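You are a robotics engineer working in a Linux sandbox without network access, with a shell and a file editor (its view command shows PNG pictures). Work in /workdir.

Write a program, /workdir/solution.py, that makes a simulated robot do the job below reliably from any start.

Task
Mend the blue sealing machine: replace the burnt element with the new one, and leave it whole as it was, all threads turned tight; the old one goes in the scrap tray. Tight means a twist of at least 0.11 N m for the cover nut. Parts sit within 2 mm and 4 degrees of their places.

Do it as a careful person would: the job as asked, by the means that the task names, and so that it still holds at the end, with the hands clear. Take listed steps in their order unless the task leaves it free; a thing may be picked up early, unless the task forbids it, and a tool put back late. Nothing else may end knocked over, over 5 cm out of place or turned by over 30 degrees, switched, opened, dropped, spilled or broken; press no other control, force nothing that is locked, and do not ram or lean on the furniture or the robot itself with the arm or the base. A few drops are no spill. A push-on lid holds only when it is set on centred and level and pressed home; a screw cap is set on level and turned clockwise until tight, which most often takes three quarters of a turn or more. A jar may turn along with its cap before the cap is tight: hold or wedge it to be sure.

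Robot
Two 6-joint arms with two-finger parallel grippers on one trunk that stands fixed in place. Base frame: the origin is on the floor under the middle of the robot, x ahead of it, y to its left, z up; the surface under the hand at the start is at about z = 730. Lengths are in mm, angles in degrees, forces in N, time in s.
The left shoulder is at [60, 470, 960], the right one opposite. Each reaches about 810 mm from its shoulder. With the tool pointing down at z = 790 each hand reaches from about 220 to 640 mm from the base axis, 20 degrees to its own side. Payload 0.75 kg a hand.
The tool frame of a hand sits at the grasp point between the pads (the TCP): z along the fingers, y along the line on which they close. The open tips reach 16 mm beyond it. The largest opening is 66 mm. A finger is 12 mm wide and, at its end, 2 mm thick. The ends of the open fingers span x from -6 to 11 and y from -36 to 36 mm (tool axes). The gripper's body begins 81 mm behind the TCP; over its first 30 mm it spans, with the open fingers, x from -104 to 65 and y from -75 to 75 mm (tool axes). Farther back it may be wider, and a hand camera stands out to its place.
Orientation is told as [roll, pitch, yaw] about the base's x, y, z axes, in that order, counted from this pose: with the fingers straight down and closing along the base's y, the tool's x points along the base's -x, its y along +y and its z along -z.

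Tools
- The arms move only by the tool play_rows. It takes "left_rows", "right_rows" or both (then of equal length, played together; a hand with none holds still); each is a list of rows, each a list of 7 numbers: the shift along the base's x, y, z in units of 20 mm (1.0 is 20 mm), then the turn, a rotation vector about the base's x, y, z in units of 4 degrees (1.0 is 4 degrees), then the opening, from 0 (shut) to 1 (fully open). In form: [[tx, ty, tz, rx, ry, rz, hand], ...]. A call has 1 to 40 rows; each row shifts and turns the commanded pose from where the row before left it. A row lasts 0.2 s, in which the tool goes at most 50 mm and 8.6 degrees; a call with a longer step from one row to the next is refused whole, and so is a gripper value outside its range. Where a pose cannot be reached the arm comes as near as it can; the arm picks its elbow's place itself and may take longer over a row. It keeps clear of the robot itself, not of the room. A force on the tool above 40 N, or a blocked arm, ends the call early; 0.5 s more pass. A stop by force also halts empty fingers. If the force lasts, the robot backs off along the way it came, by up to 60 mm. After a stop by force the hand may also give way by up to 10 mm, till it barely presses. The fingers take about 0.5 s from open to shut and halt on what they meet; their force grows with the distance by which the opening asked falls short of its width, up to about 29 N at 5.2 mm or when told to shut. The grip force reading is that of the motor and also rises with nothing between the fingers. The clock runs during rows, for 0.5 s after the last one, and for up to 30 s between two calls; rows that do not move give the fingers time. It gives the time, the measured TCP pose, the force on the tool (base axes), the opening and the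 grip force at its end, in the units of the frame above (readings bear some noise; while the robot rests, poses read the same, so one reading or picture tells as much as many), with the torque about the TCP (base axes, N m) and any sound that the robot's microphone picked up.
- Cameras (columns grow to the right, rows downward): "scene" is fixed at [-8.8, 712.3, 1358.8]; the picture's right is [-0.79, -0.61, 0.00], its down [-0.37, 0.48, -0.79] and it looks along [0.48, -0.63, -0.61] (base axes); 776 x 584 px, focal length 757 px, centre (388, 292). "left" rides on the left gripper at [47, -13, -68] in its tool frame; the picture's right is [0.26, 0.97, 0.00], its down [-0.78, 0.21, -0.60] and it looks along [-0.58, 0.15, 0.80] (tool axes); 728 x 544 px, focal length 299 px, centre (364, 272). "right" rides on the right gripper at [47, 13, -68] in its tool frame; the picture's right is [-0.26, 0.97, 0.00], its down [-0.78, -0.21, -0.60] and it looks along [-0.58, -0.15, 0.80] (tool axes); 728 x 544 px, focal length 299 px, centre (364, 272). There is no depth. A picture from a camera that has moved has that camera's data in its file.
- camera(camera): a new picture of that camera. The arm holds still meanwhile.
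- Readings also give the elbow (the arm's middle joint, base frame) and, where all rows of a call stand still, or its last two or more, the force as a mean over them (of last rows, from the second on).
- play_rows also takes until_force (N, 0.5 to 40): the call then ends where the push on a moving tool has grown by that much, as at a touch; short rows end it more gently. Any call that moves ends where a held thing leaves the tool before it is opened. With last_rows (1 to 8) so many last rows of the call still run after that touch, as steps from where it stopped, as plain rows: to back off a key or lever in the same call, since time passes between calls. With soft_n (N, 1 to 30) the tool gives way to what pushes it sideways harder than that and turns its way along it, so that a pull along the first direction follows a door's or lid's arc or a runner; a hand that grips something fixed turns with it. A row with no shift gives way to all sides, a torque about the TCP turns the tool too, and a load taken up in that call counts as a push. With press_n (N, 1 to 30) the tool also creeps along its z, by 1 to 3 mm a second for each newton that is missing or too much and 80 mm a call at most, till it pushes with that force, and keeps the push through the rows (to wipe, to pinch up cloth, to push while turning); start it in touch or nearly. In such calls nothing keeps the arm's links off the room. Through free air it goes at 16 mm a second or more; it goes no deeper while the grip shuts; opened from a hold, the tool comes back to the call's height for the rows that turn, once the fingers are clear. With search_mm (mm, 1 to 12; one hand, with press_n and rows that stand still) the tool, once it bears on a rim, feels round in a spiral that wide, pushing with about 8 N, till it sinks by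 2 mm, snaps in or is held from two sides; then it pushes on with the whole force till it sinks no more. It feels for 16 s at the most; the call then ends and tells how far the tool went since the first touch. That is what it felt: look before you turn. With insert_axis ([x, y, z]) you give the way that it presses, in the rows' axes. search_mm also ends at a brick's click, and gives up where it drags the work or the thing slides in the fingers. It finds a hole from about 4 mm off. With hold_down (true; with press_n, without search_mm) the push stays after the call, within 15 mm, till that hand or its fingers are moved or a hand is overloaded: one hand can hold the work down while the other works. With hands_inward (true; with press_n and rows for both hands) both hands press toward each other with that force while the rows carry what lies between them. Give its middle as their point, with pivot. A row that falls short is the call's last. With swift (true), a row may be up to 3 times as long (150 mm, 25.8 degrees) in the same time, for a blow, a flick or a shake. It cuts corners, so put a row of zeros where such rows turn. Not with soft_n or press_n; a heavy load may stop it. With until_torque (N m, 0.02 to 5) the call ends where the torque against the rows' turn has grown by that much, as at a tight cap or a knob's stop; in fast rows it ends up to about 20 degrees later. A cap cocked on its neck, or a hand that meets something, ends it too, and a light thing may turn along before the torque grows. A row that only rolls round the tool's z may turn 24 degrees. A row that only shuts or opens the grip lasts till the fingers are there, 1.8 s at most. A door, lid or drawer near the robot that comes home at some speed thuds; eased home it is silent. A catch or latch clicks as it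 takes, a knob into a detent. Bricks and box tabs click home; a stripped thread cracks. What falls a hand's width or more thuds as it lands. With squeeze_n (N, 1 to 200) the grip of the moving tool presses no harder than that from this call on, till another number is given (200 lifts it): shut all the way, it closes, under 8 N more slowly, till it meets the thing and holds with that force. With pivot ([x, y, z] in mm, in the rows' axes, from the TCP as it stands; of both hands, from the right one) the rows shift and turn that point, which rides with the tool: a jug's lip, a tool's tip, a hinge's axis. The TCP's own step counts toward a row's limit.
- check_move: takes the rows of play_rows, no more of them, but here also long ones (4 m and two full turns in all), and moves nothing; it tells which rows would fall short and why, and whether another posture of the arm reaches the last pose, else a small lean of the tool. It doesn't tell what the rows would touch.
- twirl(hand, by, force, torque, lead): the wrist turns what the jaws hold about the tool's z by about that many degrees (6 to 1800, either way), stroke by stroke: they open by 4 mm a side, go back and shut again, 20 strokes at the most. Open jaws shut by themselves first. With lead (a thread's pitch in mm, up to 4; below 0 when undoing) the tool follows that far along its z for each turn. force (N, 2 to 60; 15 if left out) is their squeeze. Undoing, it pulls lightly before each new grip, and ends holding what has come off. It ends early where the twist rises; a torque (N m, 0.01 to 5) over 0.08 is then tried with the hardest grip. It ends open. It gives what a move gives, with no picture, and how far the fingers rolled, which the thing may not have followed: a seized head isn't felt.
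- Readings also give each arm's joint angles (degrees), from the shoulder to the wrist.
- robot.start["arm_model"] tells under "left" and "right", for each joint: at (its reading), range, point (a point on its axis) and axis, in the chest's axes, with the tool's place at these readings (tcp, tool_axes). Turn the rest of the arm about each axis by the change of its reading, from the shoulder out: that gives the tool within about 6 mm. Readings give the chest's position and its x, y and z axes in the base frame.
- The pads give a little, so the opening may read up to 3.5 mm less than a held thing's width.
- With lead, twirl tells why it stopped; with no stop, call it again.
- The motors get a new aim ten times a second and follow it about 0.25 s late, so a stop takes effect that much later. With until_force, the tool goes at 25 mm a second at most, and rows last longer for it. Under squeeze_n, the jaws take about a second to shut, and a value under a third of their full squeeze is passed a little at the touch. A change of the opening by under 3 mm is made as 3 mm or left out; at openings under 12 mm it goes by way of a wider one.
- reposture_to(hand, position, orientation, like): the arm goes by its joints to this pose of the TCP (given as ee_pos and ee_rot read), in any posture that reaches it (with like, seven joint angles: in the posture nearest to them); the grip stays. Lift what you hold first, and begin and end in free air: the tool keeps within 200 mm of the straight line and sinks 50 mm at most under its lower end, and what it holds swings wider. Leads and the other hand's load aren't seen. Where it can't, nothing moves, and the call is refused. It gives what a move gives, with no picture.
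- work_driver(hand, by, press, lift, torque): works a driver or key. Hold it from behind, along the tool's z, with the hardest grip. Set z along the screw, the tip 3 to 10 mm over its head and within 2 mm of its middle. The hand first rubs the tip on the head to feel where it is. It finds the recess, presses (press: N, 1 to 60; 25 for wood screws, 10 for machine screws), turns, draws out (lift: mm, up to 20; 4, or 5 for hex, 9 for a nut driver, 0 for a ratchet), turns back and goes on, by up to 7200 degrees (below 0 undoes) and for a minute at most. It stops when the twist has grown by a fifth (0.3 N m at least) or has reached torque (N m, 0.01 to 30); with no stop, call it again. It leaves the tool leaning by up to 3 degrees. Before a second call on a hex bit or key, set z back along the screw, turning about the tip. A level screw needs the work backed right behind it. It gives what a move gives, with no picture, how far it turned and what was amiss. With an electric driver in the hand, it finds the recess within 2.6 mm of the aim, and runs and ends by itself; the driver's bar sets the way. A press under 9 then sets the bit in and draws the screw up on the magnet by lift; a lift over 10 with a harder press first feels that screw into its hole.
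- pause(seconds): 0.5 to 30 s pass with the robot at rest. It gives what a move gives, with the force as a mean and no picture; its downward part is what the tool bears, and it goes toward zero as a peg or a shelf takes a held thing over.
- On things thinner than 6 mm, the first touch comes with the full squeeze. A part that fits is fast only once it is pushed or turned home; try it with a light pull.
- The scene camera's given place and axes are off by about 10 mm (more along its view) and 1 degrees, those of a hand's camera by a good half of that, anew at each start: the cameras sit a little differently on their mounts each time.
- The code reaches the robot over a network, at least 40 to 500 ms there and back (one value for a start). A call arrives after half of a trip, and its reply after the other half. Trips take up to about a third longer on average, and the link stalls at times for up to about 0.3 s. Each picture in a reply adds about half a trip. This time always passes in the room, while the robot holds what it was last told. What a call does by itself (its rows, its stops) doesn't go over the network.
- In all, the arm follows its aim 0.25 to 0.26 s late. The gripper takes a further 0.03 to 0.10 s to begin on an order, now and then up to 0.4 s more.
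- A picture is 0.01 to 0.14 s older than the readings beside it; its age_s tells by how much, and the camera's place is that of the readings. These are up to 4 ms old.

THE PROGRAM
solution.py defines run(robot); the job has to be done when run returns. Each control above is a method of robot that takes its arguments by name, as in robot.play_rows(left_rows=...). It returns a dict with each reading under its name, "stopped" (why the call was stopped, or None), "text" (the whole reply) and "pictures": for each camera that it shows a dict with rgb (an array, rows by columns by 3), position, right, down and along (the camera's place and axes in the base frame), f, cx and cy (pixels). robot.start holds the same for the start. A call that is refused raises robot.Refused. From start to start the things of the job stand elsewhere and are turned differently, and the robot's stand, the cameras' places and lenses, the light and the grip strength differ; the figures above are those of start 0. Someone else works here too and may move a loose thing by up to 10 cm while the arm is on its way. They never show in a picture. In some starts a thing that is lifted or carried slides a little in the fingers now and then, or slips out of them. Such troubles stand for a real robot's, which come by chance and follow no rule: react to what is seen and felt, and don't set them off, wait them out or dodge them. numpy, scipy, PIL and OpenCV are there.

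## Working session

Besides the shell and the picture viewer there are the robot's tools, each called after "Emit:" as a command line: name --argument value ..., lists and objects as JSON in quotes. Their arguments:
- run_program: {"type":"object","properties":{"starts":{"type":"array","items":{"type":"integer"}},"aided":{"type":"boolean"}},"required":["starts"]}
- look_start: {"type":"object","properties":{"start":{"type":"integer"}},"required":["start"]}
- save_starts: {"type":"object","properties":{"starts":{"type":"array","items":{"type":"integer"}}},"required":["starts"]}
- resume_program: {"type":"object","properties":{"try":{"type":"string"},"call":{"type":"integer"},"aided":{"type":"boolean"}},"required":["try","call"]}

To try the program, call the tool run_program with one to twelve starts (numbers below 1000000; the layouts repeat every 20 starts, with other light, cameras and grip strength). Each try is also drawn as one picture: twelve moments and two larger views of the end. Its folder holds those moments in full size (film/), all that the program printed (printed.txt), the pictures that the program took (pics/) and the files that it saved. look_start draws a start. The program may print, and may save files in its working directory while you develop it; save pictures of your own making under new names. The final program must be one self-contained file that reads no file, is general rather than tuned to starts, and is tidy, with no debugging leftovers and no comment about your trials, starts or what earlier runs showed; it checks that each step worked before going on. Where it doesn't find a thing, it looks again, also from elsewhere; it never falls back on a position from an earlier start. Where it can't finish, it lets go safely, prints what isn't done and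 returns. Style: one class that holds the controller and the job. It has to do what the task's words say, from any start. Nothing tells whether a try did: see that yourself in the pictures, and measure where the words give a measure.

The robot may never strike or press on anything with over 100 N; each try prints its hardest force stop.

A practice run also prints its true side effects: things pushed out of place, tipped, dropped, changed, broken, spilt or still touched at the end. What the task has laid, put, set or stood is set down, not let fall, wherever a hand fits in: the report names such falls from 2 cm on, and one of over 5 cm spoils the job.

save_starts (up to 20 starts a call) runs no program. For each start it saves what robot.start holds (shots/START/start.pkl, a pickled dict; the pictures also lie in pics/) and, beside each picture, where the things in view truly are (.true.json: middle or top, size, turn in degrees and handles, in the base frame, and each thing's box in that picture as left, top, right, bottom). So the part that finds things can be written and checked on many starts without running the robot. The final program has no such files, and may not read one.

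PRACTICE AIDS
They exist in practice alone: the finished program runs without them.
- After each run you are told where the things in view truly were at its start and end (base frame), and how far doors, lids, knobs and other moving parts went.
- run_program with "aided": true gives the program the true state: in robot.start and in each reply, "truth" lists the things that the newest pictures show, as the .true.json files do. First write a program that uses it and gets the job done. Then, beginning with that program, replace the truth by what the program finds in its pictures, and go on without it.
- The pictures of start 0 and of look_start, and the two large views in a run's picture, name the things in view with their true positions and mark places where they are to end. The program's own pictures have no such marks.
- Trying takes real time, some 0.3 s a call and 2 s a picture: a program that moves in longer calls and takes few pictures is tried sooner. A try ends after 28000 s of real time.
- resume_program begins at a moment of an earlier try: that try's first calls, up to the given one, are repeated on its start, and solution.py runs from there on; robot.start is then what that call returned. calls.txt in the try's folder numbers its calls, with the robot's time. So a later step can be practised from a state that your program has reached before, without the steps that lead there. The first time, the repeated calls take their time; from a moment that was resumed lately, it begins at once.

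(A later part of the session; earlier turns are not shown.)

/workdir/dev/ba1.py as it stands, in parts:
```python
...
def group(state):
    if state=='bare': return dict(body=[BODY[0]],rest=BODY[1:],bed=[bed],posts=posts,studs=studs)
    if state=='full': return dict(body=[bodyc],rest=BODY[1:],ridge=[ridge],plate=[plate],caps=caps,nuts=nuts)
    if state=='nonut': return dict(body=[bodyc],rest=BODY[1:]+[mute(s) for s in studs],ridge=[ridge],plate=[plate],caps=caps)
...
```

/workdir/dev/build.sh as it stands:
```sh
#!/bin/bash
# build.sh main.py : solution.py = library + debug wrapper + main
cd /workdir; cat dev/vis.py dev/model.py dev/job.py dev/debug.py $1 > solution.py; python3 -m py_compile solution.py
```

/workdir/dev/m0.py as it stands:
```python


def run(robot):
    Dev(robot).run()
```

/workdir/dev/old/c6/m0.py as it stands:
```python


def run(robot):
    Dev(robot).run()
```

Emit:
resume_program --try "031_start30" --call 450 --aided true

```text
start 30: the program ran to its end; ended at 912 s after 38 calls; force stops 0; side effects: none; picture: runs/033_start30/film.png
truly, at the start (base frame, mm): new element middle [315.0, -50.0, 756.0], turned -90.0 degrees; non-stick cover middle [430.0, -160.0, 803.0], turned -90.0 degrees; terminal cap middle [430.0, -72.0, 815.0], turned -90.0 degrees; terminal cap middle [430.0, -248.0, 815.0], turned -90.0 degrees; cover nut middle [402.0, -118.0, 807.0], turned -90.0 degrees; cover nut middle [458.0, -202.0, 807.0], turned -90.0 degrees; burnt element middle [430.0, -160.0, 805.0], turned -90.0 degrees; scrap tray top [310.0, -330.0, 744.0], turned -90.0 degrees; sealing machine arm middle [430.0, -413.0, 843.0], turned to 178.0 degrees (shut 0.0, open 178.0); scrap tray middle [310.0, -330.0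, 751.0], turned -90.0 degrees; blue sealing machine middle [425.0, -160.0, 794.0], turned -90.0 degrees; sealer repair work board middle [355.0, -180.0, 742.0], turned -90.0 degrees; sealer repair leaflet middle [695.0, -189.0, 863.0], turned -98.0 degrees
truly, at the end (base frame, mm): new element middle [424.0, -161.0, 805.0], turned -87.0 degrees; non-stick cover middle [423.0, -162.0, 803.0], turned -88.0 degrees; terminal cap middle [421.0, -73.0, 815.0], turned -88.0 degrees; terminal cap middle [428.0, -249.0, 815.0], turned -87.0 degrees; cover nut middle [355.0, -101.0, 748.0], turned 97.0 degrees; cover nut middle [275.0, -147.0, 748.0], turned 132.0 degrees; burnt element middle [310.0, -330.0, 746.0], turned -90.0 degrees; scrap tray top [311.0, -330.0, 744.0], turned -90.0 degrees; blue sealing machine middle [420.0, -161.0, 794.0], turned -88.0 degrees; sealer repair work board middle [355.0, -180.0, 742.0], turned -90.0 degrees; sealing machine arm middle [435.0, -413.0, 843.0], turned to 178.0 degrees (shut 0.0, open 178.0); scrap tray middle [311.0, -330.0, 751.0], turned -90.0 degrees; sealer repair leaflet middle [695.0, -189.0, 863.0], turned -98.0 degrees; kitchen scale tare button middle [514.0, 445.0, 779.0], slid to -0.0 (shut 0.0, open 2.0); marker pen middle [510.0, 630.0, 769.0], turned -172.0 degrees; kitchen scale middle [600.0, 500.0, 769.0], turned -90.0 degrees
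truly, parts that move: sealing machine arm turns from 0 (shut) to 178 (open) degrees: 178 at the start, 178 to 178 on the way, 178 at the end; kitchen scale tare button slides from 0 (shut) to 2 (open) mm: -0 at the start, -0 to -0 on the way, -0 at the end
resumed /workdir/runs/031_start30/mishap1.pkl
The sealer is mended.
```

```bash
cd /workdir; grep -vE "^      \." runs/033_start30/log.txt | cut -c1-220
```

```text
look 99 [454] board:0.85/435[-0.42 -0.13  0.23] sealer:0.85/435[0.16 0.11 0.  ]
look 100 [457] board:0.00/251[-0.03  0.01 -0.  ] sealer:0.00/0[0. 0. 0.] cover:0.00/251[-0.65  0.02 -0.   -0.12]
spot 101 [457] cover in board of 2 0.24 [-146.76 -393.68    0.21] yaw 0.6 tilt 0.0
spot 102 [457] cover in board of 4 0.32 [-144.19 -386.71   23.25] yaw 0.2 tilt 4.7
spot 103 [459] cover in board of 2 0.28 [-147.12 -392.92    0.05] yaw 0.6 tilt 0.0
spot 104 [459] cover in board of 4 0.28 [-147.19 -393.31   -1.78] yaw 0.6 tilt 0.6
spot 105 [461] cover in board of 2 1.00 [-197.27 -394.28   -0.24] yaw 0.7 tilt 0.0
spot 106 [461] cover in board of 4 0.98 [-197.94 -394.55   -2.29] yaw 0.4 tilt 2.0
look 107 [464] board:0.00/161[0. 0. 0.] sealer:0.00/0[0. 0. 0.] cover:0.00/161[0. 0. 0. 0.]
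spot 108 [464] cover in board of 2 0.95 [-196.96 -393.63    0.14] yaw 0.7 tilt 0.0
spot 109 [464] cover in board of 4 0.92 [-197.26 -394.24   -1.15] yaw 0.5 tilt 1.7
look 110 [464] board:0.94/217[-0.55  0.31  0.68] sealer:0.00/0[0. 0. 0.] cover:0.94/217[-0.08 -0.27 -0.03 -0.14]
   [465] right hand out of reach, approached as far as the arm can: row 11 (row 11: the arm would meet the robot's body; short by 6.0 mm and 0.0 degrees)
look 111 [466] board:0.77/225[-0.79 -0.04  0.51] sealer:0.00/0[0. 0. 0.] cover:0.77/225[ 0.33  0.33 -0.05  0.27]
look 112 [470] board:0.75/216[-1.08 -0.07  0.53] sealer:0.00/0[0. 0. 0.] cover:0.75/216[ 0.01  0.35 -0.07  0.06]
look 113 [472] board:0.68/207[-1.12 -0.09  0.56] sealer:0.00/0[0. 0. 0.] cover:0.68/207[-0.02  0.18 -0.07 -0.04]
look 114 [477] board:0.93/20[-0.1  -0.1   0.05] sealer:0.93/20[-0.42  0.52  0.16] cover:0.76/195[ 0.21 -0.56  0.01  0.05  0.05 -0.15]
look 115 [487] board:0.81/438[ 0.18 -0.05  0.05] sealer:0.81/438[ 0.11 -0.18 -0.04] cover:1.00/124[-1.07 -1.1  -0.43  0.14  0.    0.04]
   truth new(424,-161,805;-87;0) cover(423,-162,803;-88;0) cap(421,-73,815;-88;0) cap(428,-249,815;-87;0) nut(355,-101,748;97;0) nut(275,-147,748;132;0) old(310,-330,746;-90;0) sealer(420,-161,794;-88;0) tray(311,-330,75
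== checkpoint fit_cover 487 909.3
```

Emit:
resume_program --try "031_start27" --call 275 --aided true

```text
start 27: the program ran to its end; ended at 511 s after 12 calls; force stops 0; side effects: none; picture: runs/034_start27/film.png
truly, at the start (base frame, mm): new element middle [315.0, -50.0, 756.0], turned -90.0 degrees; non-stick cover middle [430.0, -160.0, 803.0], turned -90.0 degrees; terminal cap middle [430.0, -72.0, 815.0], turned -90.0 degrees; terminal cap middle [430.0, -248.0, 815.0], turned -90.0 degrees; cover nut middle [402.0, -118.0, 807.0], turned -90.0 degrees; cover nut middle [458.0, -202.0, 807.0], turned -90.0 degrees; burnt element middle [430.0, -160.0, 805.0], turned -90.0 degrees; scrap tray top [310.0, -330.0, 744.0], turned -90.0 degrees; sealing machine arm middle [430.0, -413.0, 843.0], turned to 178.0 degrees (shut 0.0, open 178.0); blue sealing machine middle [425.0, -160.0, 794.0], turned -90.0 degrees; sealer repair work board middle [355.0, -180.0, 742.0], turned -90.0 degrees; scrap tray middle [310.0, -330.0, 751.0], turned -90.0 degrees; sealer repair leaflet middle [673.0, -128.0, 863.0], turned -95.0 degrees
truly, at the end (base frame, mm): new element middle [315.0, -50.0, 756.0], turned -90.0 degrees; non-stick cover middle [324.0, -548.0, 746.0], turned -90.0 degrees; terminal cap middle [421.0, -73.0, 815.0], turned -88.0 degrees; terminal cap middle [428.0, -249.0, 815.0], turned -88.0 degrees; cover nut middle [355.0, -99.0, 748.0], turned 142.0 degrees; cover nut middle [274.0, -133.0, 748.0], turned 140.0 degrees; burnt element middle [425.0, -161.0, 805.0], turned -88.0 degrees; scrap tray top [310.0, -330.0, 744.0], turned -90.0 degrees; blue sealing machine middle [420.0, -161.0, 794.0],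 turned -88.0 degrees; sealer repair work board middle [355.0, -180.0, 742.0], turned -90.0 degrees; sealing machine arm middle [435.0, -413.0, 843.0], turned to 178.0 degrees (shut 0.0, open 178.0); scrap tray middle [310.0, -330.0, 751.0], turned -90.0 degrees; sealer repair leaflet middle [673.0, -128.0, 863.0], turned -95.0 degrees; kitchen scale tare button middle [514.0, 445.0, 779.0], slid to -0.0 (shut 0.0, open 2.0); marker pen middle [510.0, 630.0, 769.0], turned -172.0 degrees; kitchen scale middle [600.0, 500.0, 769.0], turned -90.0 degrees
truly, parts that move: sealing machine arm turns from 0 (shut) to 178 (open) degrees: 178 at the start, 178 to 178 on the way, 178 at the end; kitchen scale tare button slides from 0 (shut) to 2 (open) mm: -0 at the start, -0 to -0 on the way, -0 at the end
resumed /workdir/runs/031_start27/mishap1.pkl
The sealer is mended.
```

```bash
cd /workdir; grep -vE "^      \." runs/034_start27/log.txt | cut -c1-200; bash dev/build.sh dev/m0.py; mkdir -p dev/old/c7a; cp dev/{vis,model,job,debug}.py dev/old/c7a/
```

```text
look 54 [279] board:0.00/0[-0. -0.  0.] sealer:0.00/0[0. 0. 0.] cover:0.36/249[ 0.2  -3.34  1.7   6.88  0.29  0.22]
spot 55 [279] cover in tool of 25 0.73 [-102.72 -361.6    23.95] yaw -0.2 tilt 9.1
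look 56 [279] board:0.00/0[ 0. -0. -0.] sealer:0.00/0[0. 0. 0.] cover:0.75/204[ 0.05 -0.01 -0.    0.03  0.07 -0.08]
   truth new(315,-50,756;-90;0) cover(324,-548,746;-90;0) cap(421,-73,815;-88;0) cap(428,-249,815;-88;0) nut(355,-99,748;142;0) nut(274,-133,748;140;0) old(425,-161,805;-88;0) tray(310,-330,751;-90;0)
== checkpoint park_cover 285 500.4
```

Emit:
run_program --starts '[40,41,42,43,44,45,46,47,48,49,50,58]' --aided true

```text
start 40: the program ran to its end; ended at 1251 s after 690 calls; force stops 0; side effects: none; picture: runs/035_start40/film.png
truly, at the start (base frame, mm): new element middle [265.0, 300.0, 756.0], turned -90.0 degrees; non-stick cover middle [380.0, 190.0, 803.0], turned -90.0 degrees; terminal cap middle [380.0, 278.0, 815.0], turned -90.0 degrees; terminal cap middle [380.0, 102.0, 815.0], turned -90.0 degrees; cover nut middle [352.0, 232.0, 807.0], turned -90.0 degrees; cover nut middle [408.0, 148.0, 807.0], turned -90.0 degrees; burnt element middle [380.0, 190.0, 805.0], turned -90.0 degrees; scrap tray top [260.0, 20.0, 744.0], turned -90.0 degrees; sealing machine arm middle [380.0, -63.0, 843.0], turned to 178.0 degrees (shut 0.0, open 178.0); scrap tray middle [260.0, 20.0, 751.0], turned -90.0 degrees; blue sealing machine middle [376.0, 190.0, 794.0], turned -90.0 degrees; sealer repair work board middle [305.0, 170.0, 742.0], turned -90.0 degrees; sealer repair leaflet middle [647.0, 193.0, 863.0], turned -79.0 degrees; kitchen scale tare button middle [464.0, 795.0, 779.0], slid to -0.0 (shut 0.0, open 2.0)
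truly, at the end (base frame, mm): new element middle [377.0, 191.0, 805.0], turned -89.0 degrees; non-stick cover middle [377.0, 192.0, 803.0], turned -89.0 degrees; terminal cap middle [376.0, 280.0, 815.0], turned -90.0 degrees; terminal cap middle [378.0, 104.0, 815.0], turned -91.0 degrees; cover nut middle [349.0, 233.0, 807.0], turned 113.0 degrees; cover nut middle [406.0, 150.0, 807.0], turned 109.0 degrees; burnt element middle [260.0, 19.0, 746.0], turned -90.0 degrees; scrap tray top [261.0, 20.0, 744.0], turned -90.0 degrees; blue sealing machine middle [373.0, 192.0, 794.0], turned -89.0 degrees; sealer repair work board middle [305.0, 170.0, 742.0], turned -90.0 degrees; sealing machine arm middle [381.0, -61.0, 843.0], turned to 178.0 degrees (shut 0.0, open 178.0); scrap tray middle [261.0, 20.0, 751.0], turned -90.0 degrees; sealer repair leaflet middle [647.0, 193.0, 863.0], turned -79.0 degrees
truly, parts that move: sealing machine arm turns from 0 (shut) to 178 (open) degrees: 178 at the start, 178 to 178 on the way, 178 at the end; kitchen scale tare button slides from 0 (shut) to 2 (open) mm: -0 at the start, -0 to -0 on the way, -0 at the end
The sealer is mended.

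start 41: the program ran to its end; ended at 1530 s after 711 calls; force stops 0; side effects: none; picture: runs/035_start41/film.png
truly, at the start (base frame, mm): new element middle [265.0, 350.0, 756.0], turned -90.0 degrees; non-stick cover middle [380.0, 240.0, 803.0], turned -90.0 degrees; terminal cap middle [380.0, 328.0, 815.0], turned -90.0 degrees; terminal cap middle [380.0, 152.0, 815.0], turned -90.0 degrees; cover nut middle [352.0, 282.0, 807.0], turned -90.0 degrees; cover nut middle [408.0, 198.0, 807.0], turned -90.0 degrees; burnt element middle [380.0, 240.0, 805.0], turned -90.0 degrees; scrap tray top [260.0, 70.0, 744.0], turned -90.0 degrees; sealing machine arm middle [380.0, -12.0, 843.0], turned to 178.0 degrees (shut 0.0, open 178.0); scrap tray middle [260.0, 70.0, 751.0], turned -90.0 degrees; blue sealing machine middle [376.0, 240.0, 794.0], turned -90.0 degrees; sealer repair work board middle [305.0, 220.0, 742.0], turned -90.0 degrees; sealer repair leaflet middle [628.0, 285.0, 863.0], turned -96.0 degrees
truly, at the end (base frame, mm): new element middle [377.0, 242.0, 805.0], turned -89.0 degrees; non-stick cover middle [376.0, 243.0, 803.0], turned -89.0 degrees; terminal cap middle [375.0, 330.0, 815.0], turned -90.0 degrees; terminal cap middle [378.0, 154.0, 815.0], turned 90.0 degrees; cover nut middle [348.0, 284.0, 807.0], turned 112.0 degrees; cover nut middle [405.0, 201.0, 807.0], turned 89.0 degrees; burnt element middle [260.0, 69.0, 746.0], turned -89.0 degrees; scrap tray top [256.0, 70.0, 744.0], turned -90.0 degrees; blue sealing machine middle [372.0, 242.0, 794.0], turned -89.0 degrees; sealer repair work board middle [305.0, 220.0, 742.0], turned -90.0 degrees; sealing machine arm middle [381.0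, -10.0, 843.0], turned to 178.0 degrees (shut 0.0, open 178.0); scrap tray middle [256.0, 70.0, 751.0], turned -90.0 degrees; sealer repair leaflet middle [628.0, 285.0, 863.0], turned -96.0 degrees
truly, parts that move: sealing machine arm turns from 0 (shut) to 178 (open) degrees: 178 at the start, 178 to 178 on the way, 178 at the end; kitchen scale tare button slides from 0 (shut) to 2 (open) mm: -0 at the start, -0 to -0 on the way, -0 at the end
mishap t=802 call 385 fit cap 2 the cap 2 is not where it was
The sealer is mended.

start 42: the program ran to its end; ended at 1313 s after 737 calls; force stops 0; side effects: none; picture: runs/035_start42/film.png
truly, at the start (base frame, mm): new element middle [265.0, 300.0, 756.0], turned -90.0 degrees; non-stick cover middle [380.0, 190.0, 803.0], turned -90.0 degrees; terminal cap middle [380.0, 278.0, 815.0], turned -90.0 degrees; terminal cap middle [380.0, 102.0, 815.0], turned -90.0 degrees; cover nut middle [352.0, 232.0, 807.0], turned -90.0 degrees; cover nut middle [408.0, 148.0, 807.0], turned -90.0 degrees; burnt element middle [380.0, 190.0, 805.0], turned -90.0 degrees; scrap tray top [260.0, 20.0, 744.0], turned -90.0 degrees; blue sealing machine middle [376.0, 190.0, 794.0], turned -90.0 degrees; sealer repair work board middle [305.0, 170.0, 742.0], turned -90.0 degrees
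truly, at the end (base frame, mm): new element middle [371.0, 196.0, 805.0], turned -87.0 degrees; non-stick cover middle [370.0, 196.0, 803.0], turned -87.0 degrees; terminal cap middle [367.0, 283.0, 815.0], turned -88.0 degrees; terminal cap middle [375.0, 108.0, 815.0], turned -87.0 degrees; cover nut middle [341.0, 236.0, 807.0], turned 118.0 degrees; cover nut middle [401.0, 155.0, 807.0], turned 78.0 degrees; burnt element middle [262.0, 20.0, 746.0], turned -90.0 degrees; scrap tray top [260.0, 20.0, 744.0], turned -90.0 degrees; blue sealing machine middle [367.0, 195.0, 794.0], turned -87.0 degrees; sealer repair work board middle [305.0, 170.0, 742.0], turned -90.0 degrees; sealing machine arm middle [384.0, -57.0, 843.0], turned to 178.0 degrees (shut 0.0, open 178.0); scrap tray middle [260.0, 20.0, 751.0], turned -90.0 degrees; sealer repair leaflet middle [630.0, 110.0, 863.0], turned -87.0 degrees
truly, parts that move: sealing machine arm turns from 0 (shut) to 178 (open) degrees: 178 at the start, 178 to 178 on the way, 178 at the end; kitchen scale tare button slides from 0 (shut) to 2 (open) mm: -0 at the start, -0 to -0 on the way, -0 at the end
The sealer is mended.

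start 43: the program ran to its end; ended at 1440 s after 718 calls; force stops 0; side effects: none; picture: runs/035_start43/film.png
truly, at the start (base frame, mm): new element middle [265.0, 300.0, 756.0], turned -90.0 degrees; non-stick cover middle [380.0, 190.0, 803.0], turned -90.0 degrees; terminal cap middle [380.0, 278.0, 815.0], turned -90.0 degrees; terminal cap middle [380.0, 102.0, 815.0], turned -90.0 degrees; cover nut middle [352.0, 232.0, 807.0], turned -90.0 degrees; cover nut middle [408.0, 148.0, 807.0], turned -90.0 degrees; burnt element middle [380.0, 190.0, 805.0], turned -90.0 degrees; scrap tray top [260.0, 20.0, 744.0], turned -90.0 degrees; sealing machine arm middle [380.0, -63.0, 843.0], turned to 178.0 degrees (shut 0.0, open 178.0); scrap tray middle [260.0, 20.0, 751.0], turned -90.0 degrees; blue sealing machine middle [376.0, 190.0, 794.0], turned -90.0 degrees; sealer repair work board middle [305.0, 170.0, 742.0], turned -90.0 degrees; sealer repair leaflet middle [643.0, 234.0, 863.0], turned -84.0 degrees
truly, at the end (base frame, mm): new element middle [375.0, 193.0, 805.0], turned -88.0 degrees; non-stick cover middle [374.0, 193.0, 803.0], turned -88.0 degrees; terminal cap middle [372.0, 281.0, 815.0], turned -88.0 degrees; terminal cap middle [378.0, 105.0, 815.0], turned -89.0 degrees; cover nut middle [345.0, 234.0, 807.0], turned 122.0 degrees; cover nut middle [404.0, 152.0, 807.0], turned 50.0 degrees; burnt element middle [261.0, 20.0, 746.0], turned -90.0 degrees; scrap tray top [260.0, 20.0, 744.0], turned -90.0 degrees; blue sealing machine middle [370.0, 192.0, 794.0], turned -88.0 degrees; sealer repair work board middle [305.0, 170.0, 742.0], turned -90.0 degrees; sealing machine arm middle [384.0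, -60.0, 843.0], turned to 178.0 degrees (shut 0.0, open 178.0); scrap tray middle [260.0, 20.0, 751.0], turned -90.0 degrees; sealer repair leaflet middle [643.0, 234.0, 863.0], turned -84.0 degrees
truly, parts that move: sealing machine arm turns from 0 (shut) to 178 (open) degrees: 178 at the start, 178 to 178 on the way, 178 at the end; kitchen scale tare button slides from 0 (shut) to 2 (open) mm: -0 at the start, -0 to -0 on the way, -0 at the end
The sealer is mended.

start 44: the program ran to its end; ended at 1595 s after 728 calls; force stops 0; side effects: none; picture: runs/035_start44/film.png
truly, at the start (base frame, mm): new element middle [265.0, 250.0, 756.0], turned -90.0 degrees; non-stick cover middle [380.0, 140.0, 803.0], turned -90.0 degrees; terminal cap middle [380.0, 228.0, 815.0], turned -90.0 degrees; terminal cap middle [380.0, 52.0, 815.0], turned -90.0 degrees; cover nut middle [352.0, 182.0, 807.0], turned -90.0 degrees; cover nut middle [408.0, 98.0, 807.0], turned -90.0 degrees; burnt element middle [380.0, 140.0, 805.0], turned -90.0 degrees; scrap tray top [260.0, -30.0, 744.0], turned -90.0 degrees; sealing machine arm middle [380.0, -112.0, 843.0], turned to 178.0 degrees (shut 0.0, open 178.0); scrap tray middle [260.0, -30.0, 751.0], turned -90.0 degrees; blue sealing machine middle [376.0, 140.0, 794.0], turned -90.0 degrees; sealer repair work board middle [305.0, 120.0, 742.0], turned -90.0 degrees; sealer repair leaflet middle [615.0, 116.0, 863.0], turned -92.0 degrees; kitchen scale tare button middle [464.0, 745.0, 779.0], slid to -0.0 (shut 0.0, open 2.0)
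truly, at the end (base frame, mm): new element middle [378.0, 142.0, 805.0], turned -90.0 degrees; non-stick cover middle [377.0, 143.0, 803.0], turned -90.0 degrees; terminal cap middle [377.0, 230.0, 815.0], turned -90.0 degrees; terminal cap middle [379.0, 54.0, 815.0], turned -91.0 degrees; cover nut middle [350.0, 184.0, 807.0], turned 118.0 degrees; cover nut middle [406.0, 100.0, 807.0], turned 103.0 degrees; burnt element middle [263.0, -30.0, 746.0], turned -90.0 degrees; blue sealing machine middle [373.0, 142.0, 794.0], turned -90.0 degrees; sealer repair work board middle [305.0, 120.0, 742.0], turned -90.0 degrees; sealing machine arm middle [380.0, -111.0, 843.0], turned to 178.0 degrees (shut 0.0, open 178.0); sealer repair leaflet middle [615.0, 116.0, 863.0], turned -92.0 degrees; scrap tray middle [261.0, -30.0, 751.0], turned -90.0 degrees
truly, parts that move: sealing machine arm turns from 0 (shut) to 178 (open) degrees: 178 at the start, 178 to 178 on the way, 178 at the end; kitchen scale tare button slides from 0 (shut) to 2 (open) mm: -0 at the start, -0 to -0 on the way, -0 at the end
The sealer is mended.

start 45: the program ran to its end; ended at 1360 s after 726 calls; force stops 0; side effects: none; picture: runs/035_start45/film.png
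truly, at the start (base frame, mm): new element middle [265.0, 300.0, 756.0], turned -90.0 degrees; non-stick cover middle [380.0, 190.0, 803.0], turned -90.0 degrees; terminal cap middle [380.0, 278.0, 815.0], turned -90.0 degrees; terminal cap middle [380.0, 102.0, 815.0], turned -90.0 degrees; cover nut middle [352.0, 232.0, 807.0], turned -90.0 degrees; cover nut middle [408.0, 148.0, 807.0], turned -90.0 degrees; burnt element middle [380.0, 190.0, 805.0], turned -90.0 degrees; scrap tray top [260.0, 20.0, 744.0], turned -90.0 degrees; sealing machine arm middle [380.0, -63.0, 843.0], turned to 178.0 degrees (shut 0.0, open 178.0); scrap tray middle [260.0, 20.0, 751.0], turned -90.0 degrees; blue sealing machine middle [376.0, 190.0, 794.0], turned -90.0 degrees; sealer repair work board middle [305.0, 170.0, 742.0], turned -90.0 degrees; sealer repair leaflet middle [636.0, 186.0, 863.0], turned -82.0 degrees; kitchen scale tare button middle [464.0, 795.0, 779.0], slid to -0.0 (shut 0.0, open 2.0)
truly, at the end (base frame, mm): new element middle [379.0, 192.0, 805.0], turned -90.0 degrees; non-stick cover middle [379.0, 193.0, 803.0], turned -90.0 degrees; terminal cap middle [378.0, 280.0, 815.0], turned -90.0 degrees; terminal cap middle [379.0, 104.0, 815.0], turned -90.0 degrees; cover nut middle [350.0, 234.0, 807.0], turned 110.0 degrees; cover nut middle [407.0, 150.0, 807.0], turned 131.0 degrees; burnt element middle [261.0, 18.0, 746.0], turned -90.0 degrees; scrap tray top [260.0, 18.0, 744.0], turned -90.0 degrees; blue sealing machine middle [374.0, 192.0, 794.0], turned -90.0 degrees; sealer repair work board middle [305.0, 170.0, 742.0], turned -90.0 degrees; sealing machine arm middle [380.0, -60.0, 843.0], turned to 178.0 degrees (shut 0.0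, open 178.0); scrap tray middle [260.0, 18.0, 751.0], turned -90.0 degrees; sealer repair leaflet middle [636.0, 186.0, 863.0], turned -82.0 degrees
truly, parts that move: sealing machine arm turns from 0 (shut) to 178 (open) degrees: 178 at the start, 178 to 178 on the way, 178 at the end; kitchen scale tare button slides from 0 (shut) to 2 (open) mm: -0 at the start, -0 to -0 on the way, -0 at the end
The sealer is mended.

start 46: the program ran to its end; ended at 1412 s after 727 calls; force stops 0; side effects: none; picture: runs/035_start46/film.png
truly, at the start (base frame, mm): new element middle [265.0, 300.0, 756.0], turned -90.0 degrees; non-stick cover middle [380.0, 190.0, 803.0], turned -90.0 degrees; terminal cap middle [380.0, 278.0, 815.0], turned -90.0 degrees; terminal cap middle [380.0, 102.0, 815.0], turned -90.0 degrees; cover nut middle [352.0, 232.0, 807.0], turned -90.0 degrees; cover nut middle [408.0, 148.0, 807.0], turned -90.0 degrees; burnt element middle [380.0, 190.0, 805.0], turned -90.0 degrees; scrap tray top [260.0, 20.0, 744.0], turned -90.0 degrees; sealing machine arm middle [380.0, -63.0, 843.0], turned to 178.0 degrees (shut 0.0, open 178.0); scrap tray middle [260.0, 20.0, 751.0], turned -90.0 degrees; blue sealing machine middle [376.0, 190.0, 794.0], turned -90.0 degrees; sealer repair work board middle [305.0, 170.0, 742.0], turned -90.0 degrees; kitchen scale tare button middle [464.0, 795.0, 779.0], slid to -0.0 (shut 0.0, open 2.0); sealer repair leaflet middle [625.0, 255.0, 863.0], turned -91.0 degrees
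truly, at the end (base frame, mm): new element middle [375.0, 196.0, 805.0], turned -88.0 degrees; non-stick cover middle [376.0, 197.0, 803.0], turned -88.0 degrees; terminal cap middle [372.0, 284.0, 815.0], turned -88.0 degrees; terminal cap middle [378.0, 108.0, 815.0], turned -89.0 degrees; cover nut middle [346.0, 237.0, 807.0], turned 103.0 degrees; cover nut middle [404.0, 155.0, 807.0], turned 122.0 degrees; burnt element middle [261.0, 17.0, 746.0], turned -90.0 degrees; scrap tray top [259.0, 19.0, 744.0], turned -90.0 degrees; blue sealing machine middle [370.0, 196.0, 794.0], turned -88.0 degrees; sealer repair work board middle [305.0, 170.0, 742.0], turned -90.0 degrees; sealing machine arm middle [383.0, -56.0, 843.0], turned to 178.0 degrees (shut 0.0, open 178.0); scrap tray middle [259.0, 19.0, 751.0], turned -90.0 degrees; sealer repair leaflet middle [625.0, 255.0, 863.0], turned -91.0 degrees
truly, parts that move: sealing machine arm turns from 0 (shut) to 178 (open) degrees: 178 at the start, 178 to 178 on the way, 178 at the end; kitchen scale tare button slides from 0 (shut) to 2 (open) mm: -0 at the start, -0 to -0 on the way, -0 at the end
The sealer is mended.

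start 47: the program ran to its end; ended at 888 s after 492 calls; force stops 6, the hardest at 42 N; side effects: none; picture: runs/035_start47/film.png
truly, at the start (base frame, mm): new element middle [315.0, -50.0, 756.0], turned -90.0 degrees; non-stick cover middle [430.0, -160.0, 803.0], turned -90.0 degrees; terminal cap middle [430.0, -72.0, 815.0], turned -90.0 degrees; terminal cap middle [430.0, -248.0, 815.0], turned -90.0 degrees; cover nut middle [402.0, -118.0, 807.0], turned -90.0 degrees; cover nut middle [458.0, -202.0, 807.0], turned -90.0 degrees; burnt element middle [430.0, -160.0, 805.0], turned -90.0 degrees; scrap tray top [310.0, -330.0, 744.0], turned -90.0 degrees; sealing machine arm middle [430.0, -412.0, 843.0], turned to 178.0 degrees (shut 0.0, open 178.0); scrap tray middle [310.0, -330.0, 751.0], turned -90.0 degrees; blue sealing machine middle [426.0, -160.0, 794.0], turned -90.0 degrees; sealer repair work board middle [355.0, -180.0, 742.0], turned -90.0 degrees; sealer repair leaflet middle [673.0, -128.0, 863.0], turned -95.0 degrees
truly, at the end (base frame, mm): new element middle [417.0, -161.0, 805.0], turned -84.0 degrees; non-stick cover middle [342.0, -543.0, 746.0], turned -84.0 degrees; terminal cap middle [409.0, -73.0, 815.0], turned -84.0 degrees; terminal cap middle [317.0, -127.0, 748.0], turned -1.0 degrees; cover nut middle [351.0, -90.0, 748.0], turned 131.0 degrees; cover nut middle [274.0, -162.0, 748.0], turned 145.0 degrees; burnt element middle [310.0, -328.0, 746.0], turned -89.0 degrees; scrap tray top [310.0, -330.0, 744.0], turned -90.0 degrees; blue sealing machine middle [413.0, -161.0, 794.0], turned -84.0 degrees; sealer repair work board middle [355.0, -180.0, 742.0], turned -90.0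 degrees; scrap tray middle [310.0, -330.0, 751.0], turned -90.0 degrees; sealing machine arm middle [443.0, -412.0, 843.0], turned to 178.0 degrees (shut 0.0, open 178.0); kitchen scale tare button middle [514.0, 445.0, 779.0], slid to -0.0 (shut 0.0, open 2.0); sealer repair leaflet middle [673.0, -128.0, 863.0], turned -95.0 degrees; marker pen middle [510.0, 630.0, 769.0], turned -172.0 degrees; kitchen scale middle [600.0, 500.0, 769.0], turned -90.0 degrees
truly, parts that move: sealing machine arm turns from 0 (shut) to 178 (open) degrees: 178 at the start, 178 to 178 on the way, 178 at the end; kitchen scale tare button slides from 0 (shut) to 2 (open) mm: -0 at the start, -0 to -0 on the way, -0 at the end
mishap t=792 call 430 fit cap 2 the cap 2 is not where it was
mishap t=810 call 442 fit cap 2 a move was stopped in row 3 (right hand): the force on the tool passed its limit at 40 N (
mishap t=830 call 455 fit cap 2 a move was stopped in row 3 (right hand): the force on the tool passed its limit at 40 N (
mishap t=846 call 466 fit cap 2 a move was stopped in row 3 (right hand): the force on the tool passed its limit at 40 N (
mishap t=863 call 477 fit cap 2 a move was stopped in row 3 (right hand): the force on the tool passed its limit at 40 N (
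mishap t=882 call 490 fit cap 2 a move was stopped in row 3 (right hand): the force on the tool passed its limit at 42 N (
Stopped because a move was stopped in row 3 (right hand): the force on the tool passed its limit at 42 N (the readings are from after the stop); the commanded pose is now the measured one. Not done: fit cap 2; fit cover; tighten nut 1; tighten nut 2; inspect sealer

start 48: the program ran to its end; ended at 1693 s after 838 calls; force stops 0; side effects: none; picture: runs/035_start48/film.png
truly, at the start (base frame, mm): new element middle [315.0, -50.0, 756.0], turned -90.0 degrees; non-stick cover middle [430.0, -160.0, 803.0], turned -90.0 degrees; terminal cap middle [430.0, -72.0, 815.0], turned -90.0 degrees; terminal cap middle [430.0, -248.0, 815.0], turned -90.0 degrees; cover nut middle [402.0, -118.0, 807.0], turned -90.0 degrees; cover nut middle [458.0, -202.0, 807.0], turned -90.0 degrees; burnt element middle [430.0, -160.0, 805.0], turned -90.0 degrees; scrap tray top [310.0, -330.0, 744.0], turned -90.0 degrees; sealing machine arm middle [430.0, -413.0, 843.0], turned to 178.0 degrees (shut 0.0, open 178.0); blue sealing machine middle [425.0, -160.0, 794.0], turned -90.0 degrees; scrap tray middle [310.0, -330.0, 751.0], turned -90.0 degrees; sealer repair work board middle [355.0, -180.0, 742.0], turned -90.0 degrees; sealer repair leaflet middle [691.0, -181.0, 863.0], turned -99.0 degrees
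truly, at the end (base frame, mm): new element middle [423.0, -162.0, 805.0], turned -87.0 degrees; non-stick cover middle [424.0, -161.0, 803.0], turned -87.0 degrees; terminal cap middle [418.0, -74.0, 815.0], turned -87.0 degrees; terminal cap middle [429.0, -250.0, 815.0], turned -109.0 degrees; cover nut middle [393.0, -122.0, 807.0], turned 144.0 degrees; cover nut middle [454.0, -202.0, 807.0], turned 86.0 degrees; burnt element middle [312.0, -328.0, 746.0], turned -90.0 degrees; scrap tray top [310.0, -330.0, 744.0], turned -90.0 degrees; blue sealing machine middle [419.0, -162.0, 794.0], turned -86.0 degrees; sealer repair work board middle [355.0, -180.0, 742.0], turned -90.0 degrees; sealing machine arm middle [439.0, -414.0, 843.0], turned to 178.0 degrees (shut 0.0, open 178.0); scrap tray middle [310.0, -330.0, 751.0], turned -90.0 degrees; sealer repair leaflet middle [691.0, -181.0, 863.0], turned -99.0 degrees; marker pen middle [510.0, 630.0, 769.0], turned -172.0 degrees; kitchen scale middle [600.0, 500.0, 769.0], turned -90.0 degrees
truly, parts that move: sealing machine arm turns from 0 (shut) to 178 (open) degrees: 178 at the start, 178 to 178 on the way, 178 at the end; kitchen scale tare button slides from 0 (shut) to 2 (open) mm: -0 at the start, -0 to -0 on the way, -0 at the end
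mishap t=1157 call 588 tighten nut 1 the nut 1 does not get tight
mishap t=1562 call 779 tighten nut 2 the nut 2 does not get tight
The sealer is mended.

start 49: the program ran to its end; ended at 1507 s after 793 calls; force stops 4, the hardest at 40 N; side effects: none; picture: runs/035_start49/film.png
truly, at the start (base frame, mm): new element middle [265.0, 300.0, 756.0], turned -90.0 degrees; non-stick cover middle [380.0, 190.0, 803.0], turned -90.0 degrees; terminal cap middle [380.0, 278.0, 815.0], turned -90.0 degrees; terminal cap middle [380.0, 102.0, 815.0], turned -90.0 degrees; cover nut middle [352.0, 232.0, 807.0], turned -90.0 degrees; cover nut middle [408.0, 148.0, 807.0], turned -90.0 degrees; burnt element middle [380.0, 190.0, 805.0], turned -90.0 degrees; scrap tray top [260.0, 20.0, 744.0], turned -90.0 degrees; blue sealing machine middle [376.0, 190.0, 794.0], turned -90.0 degrees; sealer repair work board middle [305.0, 170.0, 742.0], turned -90.0 degrees; sealer repair leaflet middle [613.0, 214.0, 863.0], turned -92.0 degrees; sealing machine arm middle [380.0, -62.0, 843.0], turned to 178.0 degrees (shut 0.0, open 178.0)
truly, at the end (base frame, mm): new element middle [371.0, 194.0, 805.0], turned -86.0 degrees; non-stick cover middle [370.0, 195.0, 803.0], turned -86.0 degrees; terminal cap middle [365.0, 282.0, 815.0], turned -88.0 degrees; terminal cap middle [377.0, 106.0, 815.0], turned -89.0 degrees; cover nut middle [340.0, 234.0, 807.0], turned 121.0 degrees; cover nut middle [401.0, 154.0, 807.0], turned 108.0 degrees; blue sealing machine middle [366.0, 194.0, 794.0], turned -86.0 degrees; sealer repair work board middle [305.0, 170.0, 742.0], turned -90.0 degrees; sealing machine arm middle [388.0, -58.0,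 843.0], turned to 178.0 degrees (shut 0.0, open 178.0); sealer repair leaflet middle [613.0, 214.0, 863.0], turned -92.0 degrees; scrap tray middle [260.0, 20.0, 751.0], turned -90.0 degrees
truly, parts that move: sealing machine arm turns from 0 (shut) to 178 (open) degrees: 178 at the start, 178 to 178 on the way, 178 at the end; kitchen scale tare button slides from 0 (shut) to 2 (open) mm: -0 at the start, -0 to -0 on the way, -0 at the end
mishap t=742 call 383 fit new element the new element does not sit in its place
mishap t=1193 call 631 tighten nut 2 a move was stopped in row 2 (left hand): the force on the tool passed its limit at 40 N (t
mishap t=1210 call 642 tighten nut 2 a move was stopped in row 3 (left hand): the force on the tool passed its limit at 40 N (t
mishap t=1228 call 653 tighten nut 2 a move was stopped in row 3 (left hand): the force on the tool passed its limit at 40 N (t
The sealer is mended.

start 50: the program ran to its end; ended at 772 s after 439 calls; force stops 0; side effects: none; picture: runs/035_start50/film.png
truly, at the start (base frame, mm): new element middle [315.0, -50.0, 756.0], turned -90.0 degrees; non-stick cover middle [430.0, -160.0, 803.0], turned -90.0 degrees; terminal cap middle [430.0, -72.0, 815.0], turned -90.0 degrees; terminal cap middle [430.0, -248.0, 815.0], turned -90.0 degrees; cover nut middle [402.0, -118.0, 807.0], turned -90.0 degrees; cover nut middle [458.0, -202.0, 807.0], turned -90.0 degrees; burnt element middle [430.0, -160.0, 805.0], turned -90.0 degrees; scrap tray top [310.0, -330.0, 744.0], turned -90.0 degrees; sealing machine arm middle [430.0, -412.0, 843.0], turned to 178.0 degrees (shut 0.0, open 178.0); scrap tray middle [310.0, -330.0, 751.0], turned -90.0 degrees; blue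 sealing machine middle [426.0, -160.0, 794.0], turned -90.0 degrees; sealer repair work board middle [355.0, -180.0, 742.0], turned -90.0 degrees; sealer repair leaflet middle [695.0, -189.0, 863.0], turned -98.0 degrees
truly, at the end (base frame, mm): new element middle [315.0, -50.0, 756.0], turned -90.0 degrees; non-stick cover middle [343.0, -543.0, 746.0], turned -85.0 degrees; terminal cap middle [276.0, -107.0, 748.0], turned -85.0 degrees; terminal cap middle [415.0, -257.0, 815.0], turned -95.0 degrees; cover nut middle [352.0, -94.0, 748.0], turned 147.0 degrees; cover nut middle [274.0, -150.0, 748.0], turned 116.0 degrees; burnt element middle [412.0, -169.0, 805.0], turned -88.0 degrees; scrap tray top [310.0, -330.0, 744.0], turned -90.0 degrees; blue sealing machine middle [408.0, -169.0, 794.0], turned -88.0 degrees; sealing machine arm middle [421.0, -421.0, 843.0], turned to 178.0 degrees (shut 0.0, open 178.0); sealer repair work board middle [355.0, -180.0, 742.0], turned -90.0 degrees; scrap tray middle [310.0, -330.0, 751.0], turned -90.0 degrees; sealer repair leaflet middle [695.0, -189.0, 863.0], turned -98.0 degrees; kitchen scale tare button middle [514.0, 445.0, 779.0], slid to -0.0 (shut 0.0, open 2.0); marker pen middle [510.0, 630.0, 769.0], turned -172.0 degrees; kitchen scale middle [600.0, 500.0, 769.0], turned -90.0 degrees
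truly, parts that move: sealing machine arm turns from 0 (shut) to 178 (open) degrees: 178 at the start, 178 to 178 on the way, 178 at the end; kitchen scale tare button slides from 0 (shut) to 2 (open) mm: -0 at the start, -0 to -0 on the way, -0 at the end
mishap t=582 call 328 park cap 2 the cap 2 does not come free
mishap t=617 call 349 park cap 2 the cap 2 does not come free
mishap t=651 call 370 park cap 2 the cap 2 does not come free
mishap t=697 call 394 park cap 2 the cap 2 does not come free
mishap t=732 call 415 park cap 2 the cap 2 does not come free
mishap t=769 call 437 park cap 2 the cap 2 does not come free
Stopped because the cap 2 does not come free. Not done: park cap 2; scrap old element; fit new element; fit cap 1; fit cap 2; fit cover; tighten nut 1; tighten nut 2; inspect sealer

start 58: the program ran to its end; ended at 1562 s after 819 calls; force stops 0; side effects: none; picture: runs/035_start58/film.png
truly, at the start (base frame, mm): new element middle [315.0, -50.0, 756.0], turned -90.0 degrees; non-stick cover middle [430.0, -160.0, 803.0], turned -90.0 degrees; terminal cap middle [430.0, -72.0, 815.0], turned -90.0 degrees; terminal cap middle [430.0, -248.0, 815.0], turned -90.0 degrees; cover nut middle [402.0, -118.0, 807.0], turned -90.0 degrees; cover nut middle [458.0, -202.0, 807.0], turned -90.0 degrees; burnt element middle [430.0, -160.0, 805.0], turned -90.0 degrees; scrap tray top [310.0, -330.0, 744.0], turned -90.0 degrees; sealing machine arm middle [430.0, -412.0, 843.0], turned to 178.0 degrees (shut 0.0, open 178.0); blue sealing machine middle [426.0, -160.0, 794.0], turned -90.0 degrees; sealer repair work board middle [355.0, -180.0, 742.0], turned -90.0 degrees; scrap tray middle [310.0, -330.0, 751.0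], turned -90.0 degrees; sealer repair leaflet middle [675.0, -179.0, 863.0], turned -83.0 degrees
truly, at the end (base frame, mm): new element middle [421.0, -162.0, 805.0], turned -85.0 degrees; non-stick cover middle [421.0, -162.0, 803.0], turned -86.0 degrees; terminal cap middle [413.0, -75.0, 815.0], turned -86.0 degrees; terminal cap middle [427.0, -250.0, 815.0], turned -86.0 degrees; cover nut middle [389.0, -123.0, 807.0], turned -22.0 degrees; cover nut middle [452.0, -202.0, 807.0], turned -14.0 degrees; burnt element middle [309.0, -329.0, 746.0], turned -90.0 degrees; scrap tray top [310.0, -330.0, 744.0], turned -90.0 degrees; blue sealing machine middle [416.0, -163.0, 794.0], turned -85.0 degrees; sealer repair work board middle [355.0, -180.0, 742.0], turned -90.0 degrees; sealing machine arm middle [441.0, -414.0, 843.0], turned to 178.0 degrees (shut 0.0, open 178.0); scrap tray middle [310.0, -330.0, 751.0], turned -90.0 degrees; sealer repair leaflet middle [675.0, -179.0, 863.0], turned -83.0 degrees; marker pen middle [510.0, 630.0, 769.0], turned -172.0 degrees; kitchen scale middle [600.0, 500.0, 769.0], turned -90.0 degrees
truly, parts that move: sealing machine arm turns from 0 (shut) to 178 (open) degrees: 178 at the start, 178 to 178 on the way, 178 at the end; kitchen scale tare button slides from 0 (shut) to 2 (open) mm: -0 at the start, -0 to -0 on the way, -0 at the end
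The sealer is mended.
```

```bash
cd /workdir
for s in 40 41 42 43 44 45 46 48 49 58; do echo "--- $s"; awk '/checkpoint fit_cover/{f=1} f' runs/035_start$s/log.txt | grep -E "rise|wrench|MISHAP|checkpoint" | python3 -c "
import sys,re,ast
out=[]
for l in sys.stdin:
    if 'rise' in l:
        m=re.search(r'rise (\S+) (\[\[.*?\]\])',l)
        out.append('r'+m.group(1)+str([(int(x[2]),int(x[3])) for x in ast.literal_eval(m.group(2)) if x[2]>790]).replace(' ','') if m else l.strip()[:20])
    elif 'wrench' in l and 'MISHAP' not in l: p=l.split(); out.append('W'+p[1]+p[2][0])
    else: out.append('\n'+l.strip()[:60]+'\n')
print(' '.join(out))
"; done
```

```text
--- 40

== checkpoint fit_cover 448 794.3
 r6.49[(813,155)] r5.75[(813,-176)] r4.89[(812,-149)] r3.98[(811,-124)] r3.00[(810,-101)] r2.18[(809,-79)] r1.17[(808,-55)] W-80F W-80F W-80T W-24F W-24F 
== checkpoint tighten_nut1 557 1004.9
 r6.17[(807,113),(813,153)] r5.54[(807,113),(813,-174)] r4.45[(807,113),(812,-149)] r3.59[(807,113),(811,-123)] r2.57[(807,113),(810,-84)] r1.83[(807,113),(809,-61)] r0.91[(807,113),(808,-41)] W-80F W-80F W-80T W-24F W-24F 
== checkpoint tighten_nut2 682 1236.4
 
== checkpoint inspect_sealer 689 1247.7

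--- 41

== checkpoint fit_cover 443 928.8
 r6.26[(813,147)] r5.45[(813,174)] r4.61[(812,-160)] r3.80[(811,-131)] r2.86[(810,-98)] r1.95[(809,-75)] r0.98[(808,-50)] W-80F W-80F W-80T W-24F W-24F 
== checkpoint tighten_nut1 568 1192.1
 r5.76[(807,111),(813,111)] r4.83[(807,111),(813,145)] r3.91[(807,111),(812,171)] r3.01[(807,111),(811,-162)] r2.12[(807,111),(810,-126)] r1.24[(807,111),(809,-96)] W-80F W-80F W-80F W-80F W-80F W-80F W-80T W-24F W-24F 
== checkpoint tighten_nut2 703 1511.4
 
== checkpoint inspect_sealer 710 1524.8

--- 42

== checkpoint fit_cover 467 814.5
 r6.15[(813,147)] r5.21[(813,173)] r4.43[(812,-165)] r3.34[(811,-144)] r2.46[(810,-121)] r1.64[(809,-97)] r0.81[(808,-36)] W-80F W-80F W-80T W-24F W-24F 
== checkpoint tighten_nut1 589 1036.7
 r5.85[(807,118),(813,113)] r4.90[(807,118),(813,149)] r4.18[(807,118),(812,178)] r3.17[(807,118),(811,-153)] r2.34[(807,118),(810,-122)] r1.31[(807,118),(809,-100)] r0.75[(807,118),(808,81)] W-80F W-80F W-80F W-80F W-80T W-24F W-24F 
== checkpoint tighten_nut2 729 1298.6
 
== checkpoint inspect_sealer 736 1309.8

--- 43

== checkpoint fit_cover 457 911.1
 r6.94[(813,144)] r5.79[(813,167)] r5.03[(812,-168)] r4.16[(811,-147)] r3.25[(810,-126)] r2.53[(809,-101)] r1.48[(808,-74)] r0.23[(807,137)] W-80T W-24F W-24F 
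== checkpoint tighten_nut1 575 1137.0
 r6.41[(807,122),(813,88)] r5.04[(807,122),(813,119)] r4.09[(807,122),(812,149)] r3.17[(807,122),(811,-174)] r2.25[(807,122),(810,-146)] r1.46[(807,122),(809,-107)] r0.72[(807,122),(808,9)] W-80F W-80F W-80F W-80T W-24F W-24F 
== checkpoint tighten_nut2 710 1422.3
 
== checkpoint inspect_sealer 717 1435.1

--- 44

== checkpoint fit_cover 467 1007.4
 r6.51[(813,150)] r5.62[(813,178)] r4.82[(812,-153)] r3.87[(811,-126)] r2.86[(810,-97)] r2.21[(809,-69)] r1.21[(808,-43)] W-80F W-80F W-80T W-24F W-24F 
== checkpoint tighten_nut1 585 1270.8
 r6.14[(807,118),(813,149)] r5.30[(807,118),(813,-178)] r4.41[(807,118),(812,-148)] r3.45[(807,118),(811,-113)] r2.51[(807,118),(810,-90)] r1.55[(807,118),(809,-64)] r0.82[(807,118),(808,28)] W-80F W-80F W-80F W-80T W-24F W-24F 
== checkpoint tighten_nut2 720 1575.6
 
== checkpoint inspect_sealer 727 1589.6

--- 45

== checkpoint fit_cover 447 809.2
 r6.34[(813,130)] r5.47[(813,169)] r4.57[(812,-167)] r3.65[(811,-143)] r2.79[(810,-122)] r1.87[(809,-99)] r0.96[(808,-77)] W-80F W-80F W-80T W-24F W-24F 
== checkpoint tighten_nut1 571 1042.1
 r5.84[(807,109),(813,153)] r4.96[(807,109),(813,-174)] r4.00[(807,109),(812,-148)] r3.06[(807,109),(811,-128)] r2.16[(807,109),(810,-99)] r1.29[(807,109),(809,-58)] W-80F W-80F W-80F W-80F W-80F W-80F W-80T W-24F W-24F 
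== checkpoint tighten_nut2 718 1344.4
 
== checkpoint inspect_sealer 725 1355.9

--- 46

== checkpoint fit_cover 448 871.8
 r6.90[(813,144)] r6.09[(813,-177)] r5.36[(812,-151)] r4.53[(811,-128)] r3.55[(810,-101)] r2.55[(809,-73)] r1.68[(808,-43)] r0.98[(807,121)] W-80T W-24F W-24F 
== checkpoint tighten_nut1 572 1099.2
 r5.96[(807,103),(813,149)] r5.14[(807,103),(813,179)] r4.12[(807,103),(812,-153)] r3.24[(807,103),(811,-133)] r2.31[(807,103),(810,-109)] r1.31[(807,103),(809,-91)] r0.89[(807,103),(808,102)] W-80F W-80F W-80F W-80F W-80T W-24F W-24F 
== checkpoint tighten_nut2 719 1395.0
 
== checkpoint inspect_sealer 726 1407.9

--- 48

== checkpoint fit_cover 453 854.3
 r6.21[(813,175)] r5.45[(813,-157)] r3.09[(812,-133)] r1.91[(811,-108)] r0.83[(810,-79)] W-80F W-80F W-80F W-80F W-80F W-80F W-80F W-80F W-80F 
== MISHAP tighten ('nut 1',) RuntimeError('the nut 1 does no
 
== checkpoint mishap1 588 1156.9
 r-1.04[(808,-72)] W-80F W-80T W-24F W-24F 
== checkpoint tighten_nut1 637 1261.8
 r4.38[(807,143),(813,120)] r3.45[(807,143),(813,148)] r2.45[(807,143),(812,168)] r1.55[(807,143),(811,-164)] r0.71[(807,143),(810,-72)] W-80F W-80F W-80F W-80F W-80F W-80F W-80F W-80F W-80F 
== MISHAP tighten ('nut 2',) RuntimeError('the nut 2 does no
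 
== checkpoint mishap2 779 1562.3
 r-1.41[(807,144),(808,-66)] W-80F W-80F W-80T W-24F W-24F 
== checkpoint tighten_nut2 830 1677.1
 
== checkpoint inspect_sealer 837 1689.0

--- 49

== checkpoint fit_cover 497 951.0
 r6.95[(813,162)] r5.94[(813,-175)] r5.29[(812,-149)] r4.34[(811,-124)] r3.43[(810,-100)] r2.52[(809,-72)] r1.65[(808,-40)] r0.77[(807,135)] W-80T W-24F W-24F 
== checkpoint tighten_nut1 623 1181.2
 
== MISHAP tighten ('nut 2',) RuntimeError('a move was stoppe
 
== checkpoint mishap2 631 1192.7
 
== MISHAP tighten ('nut 2',) RuntimeError('a move was stoppe
 
== checkpoint mishap3 642 1210.0
 
== MISHAP tighten ('nut 2',) RuntimeError('a move was stoppe
 
== checkpoint mishap4 653 1227.5
 r6.15[(807,120),(813,134)] r5.25[(807,120),(813,162)] r4.30[(807,120),(812,-172)] r3.28[(807,120),(811,-151)] r2.48[(807,120),(810,-130)] r1.62[(807,120),(809,-107)] r0.71[(807,120),(808,-41)] W-80F W-80F W-80T W-24F W-24F 
== checkpoint tighten_nut2 785 1490.0
 
== checkpoint inspect_sealer 792 1502.6

--- 58

== checkpoint fit_cover 478 868.9
 r6.30[(813,-6)] r4.39[(813,27)] r3.59[(812,54)] r2.68[(811,92)] r1.82[(810,137)] r0.82[(809,163)] W-80F W-80F W-80F W-80F W-80F W-80F W-80F W-80T W-24F W-24F 
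== checkpoint tighten_nut1 640 1200.6
 r4.95[(807,-22),(813,22)] r4.05[(807,-22),(813,60)] r3.12[(807,-22),(812,86)] r2.27[(807,-22),(811,127)] r1.40[(807,-22),(810,171)] r0.71[(807,-22),(809,-43)] W-80F W-80F W-80F W-80F W-80F W-80F W-80F W-80F W-80T W-24F W-24F 
== checkpoint tighten_nut2 811 1547.2
 
== checkpoint inspect_sealer 818 1558.1
```

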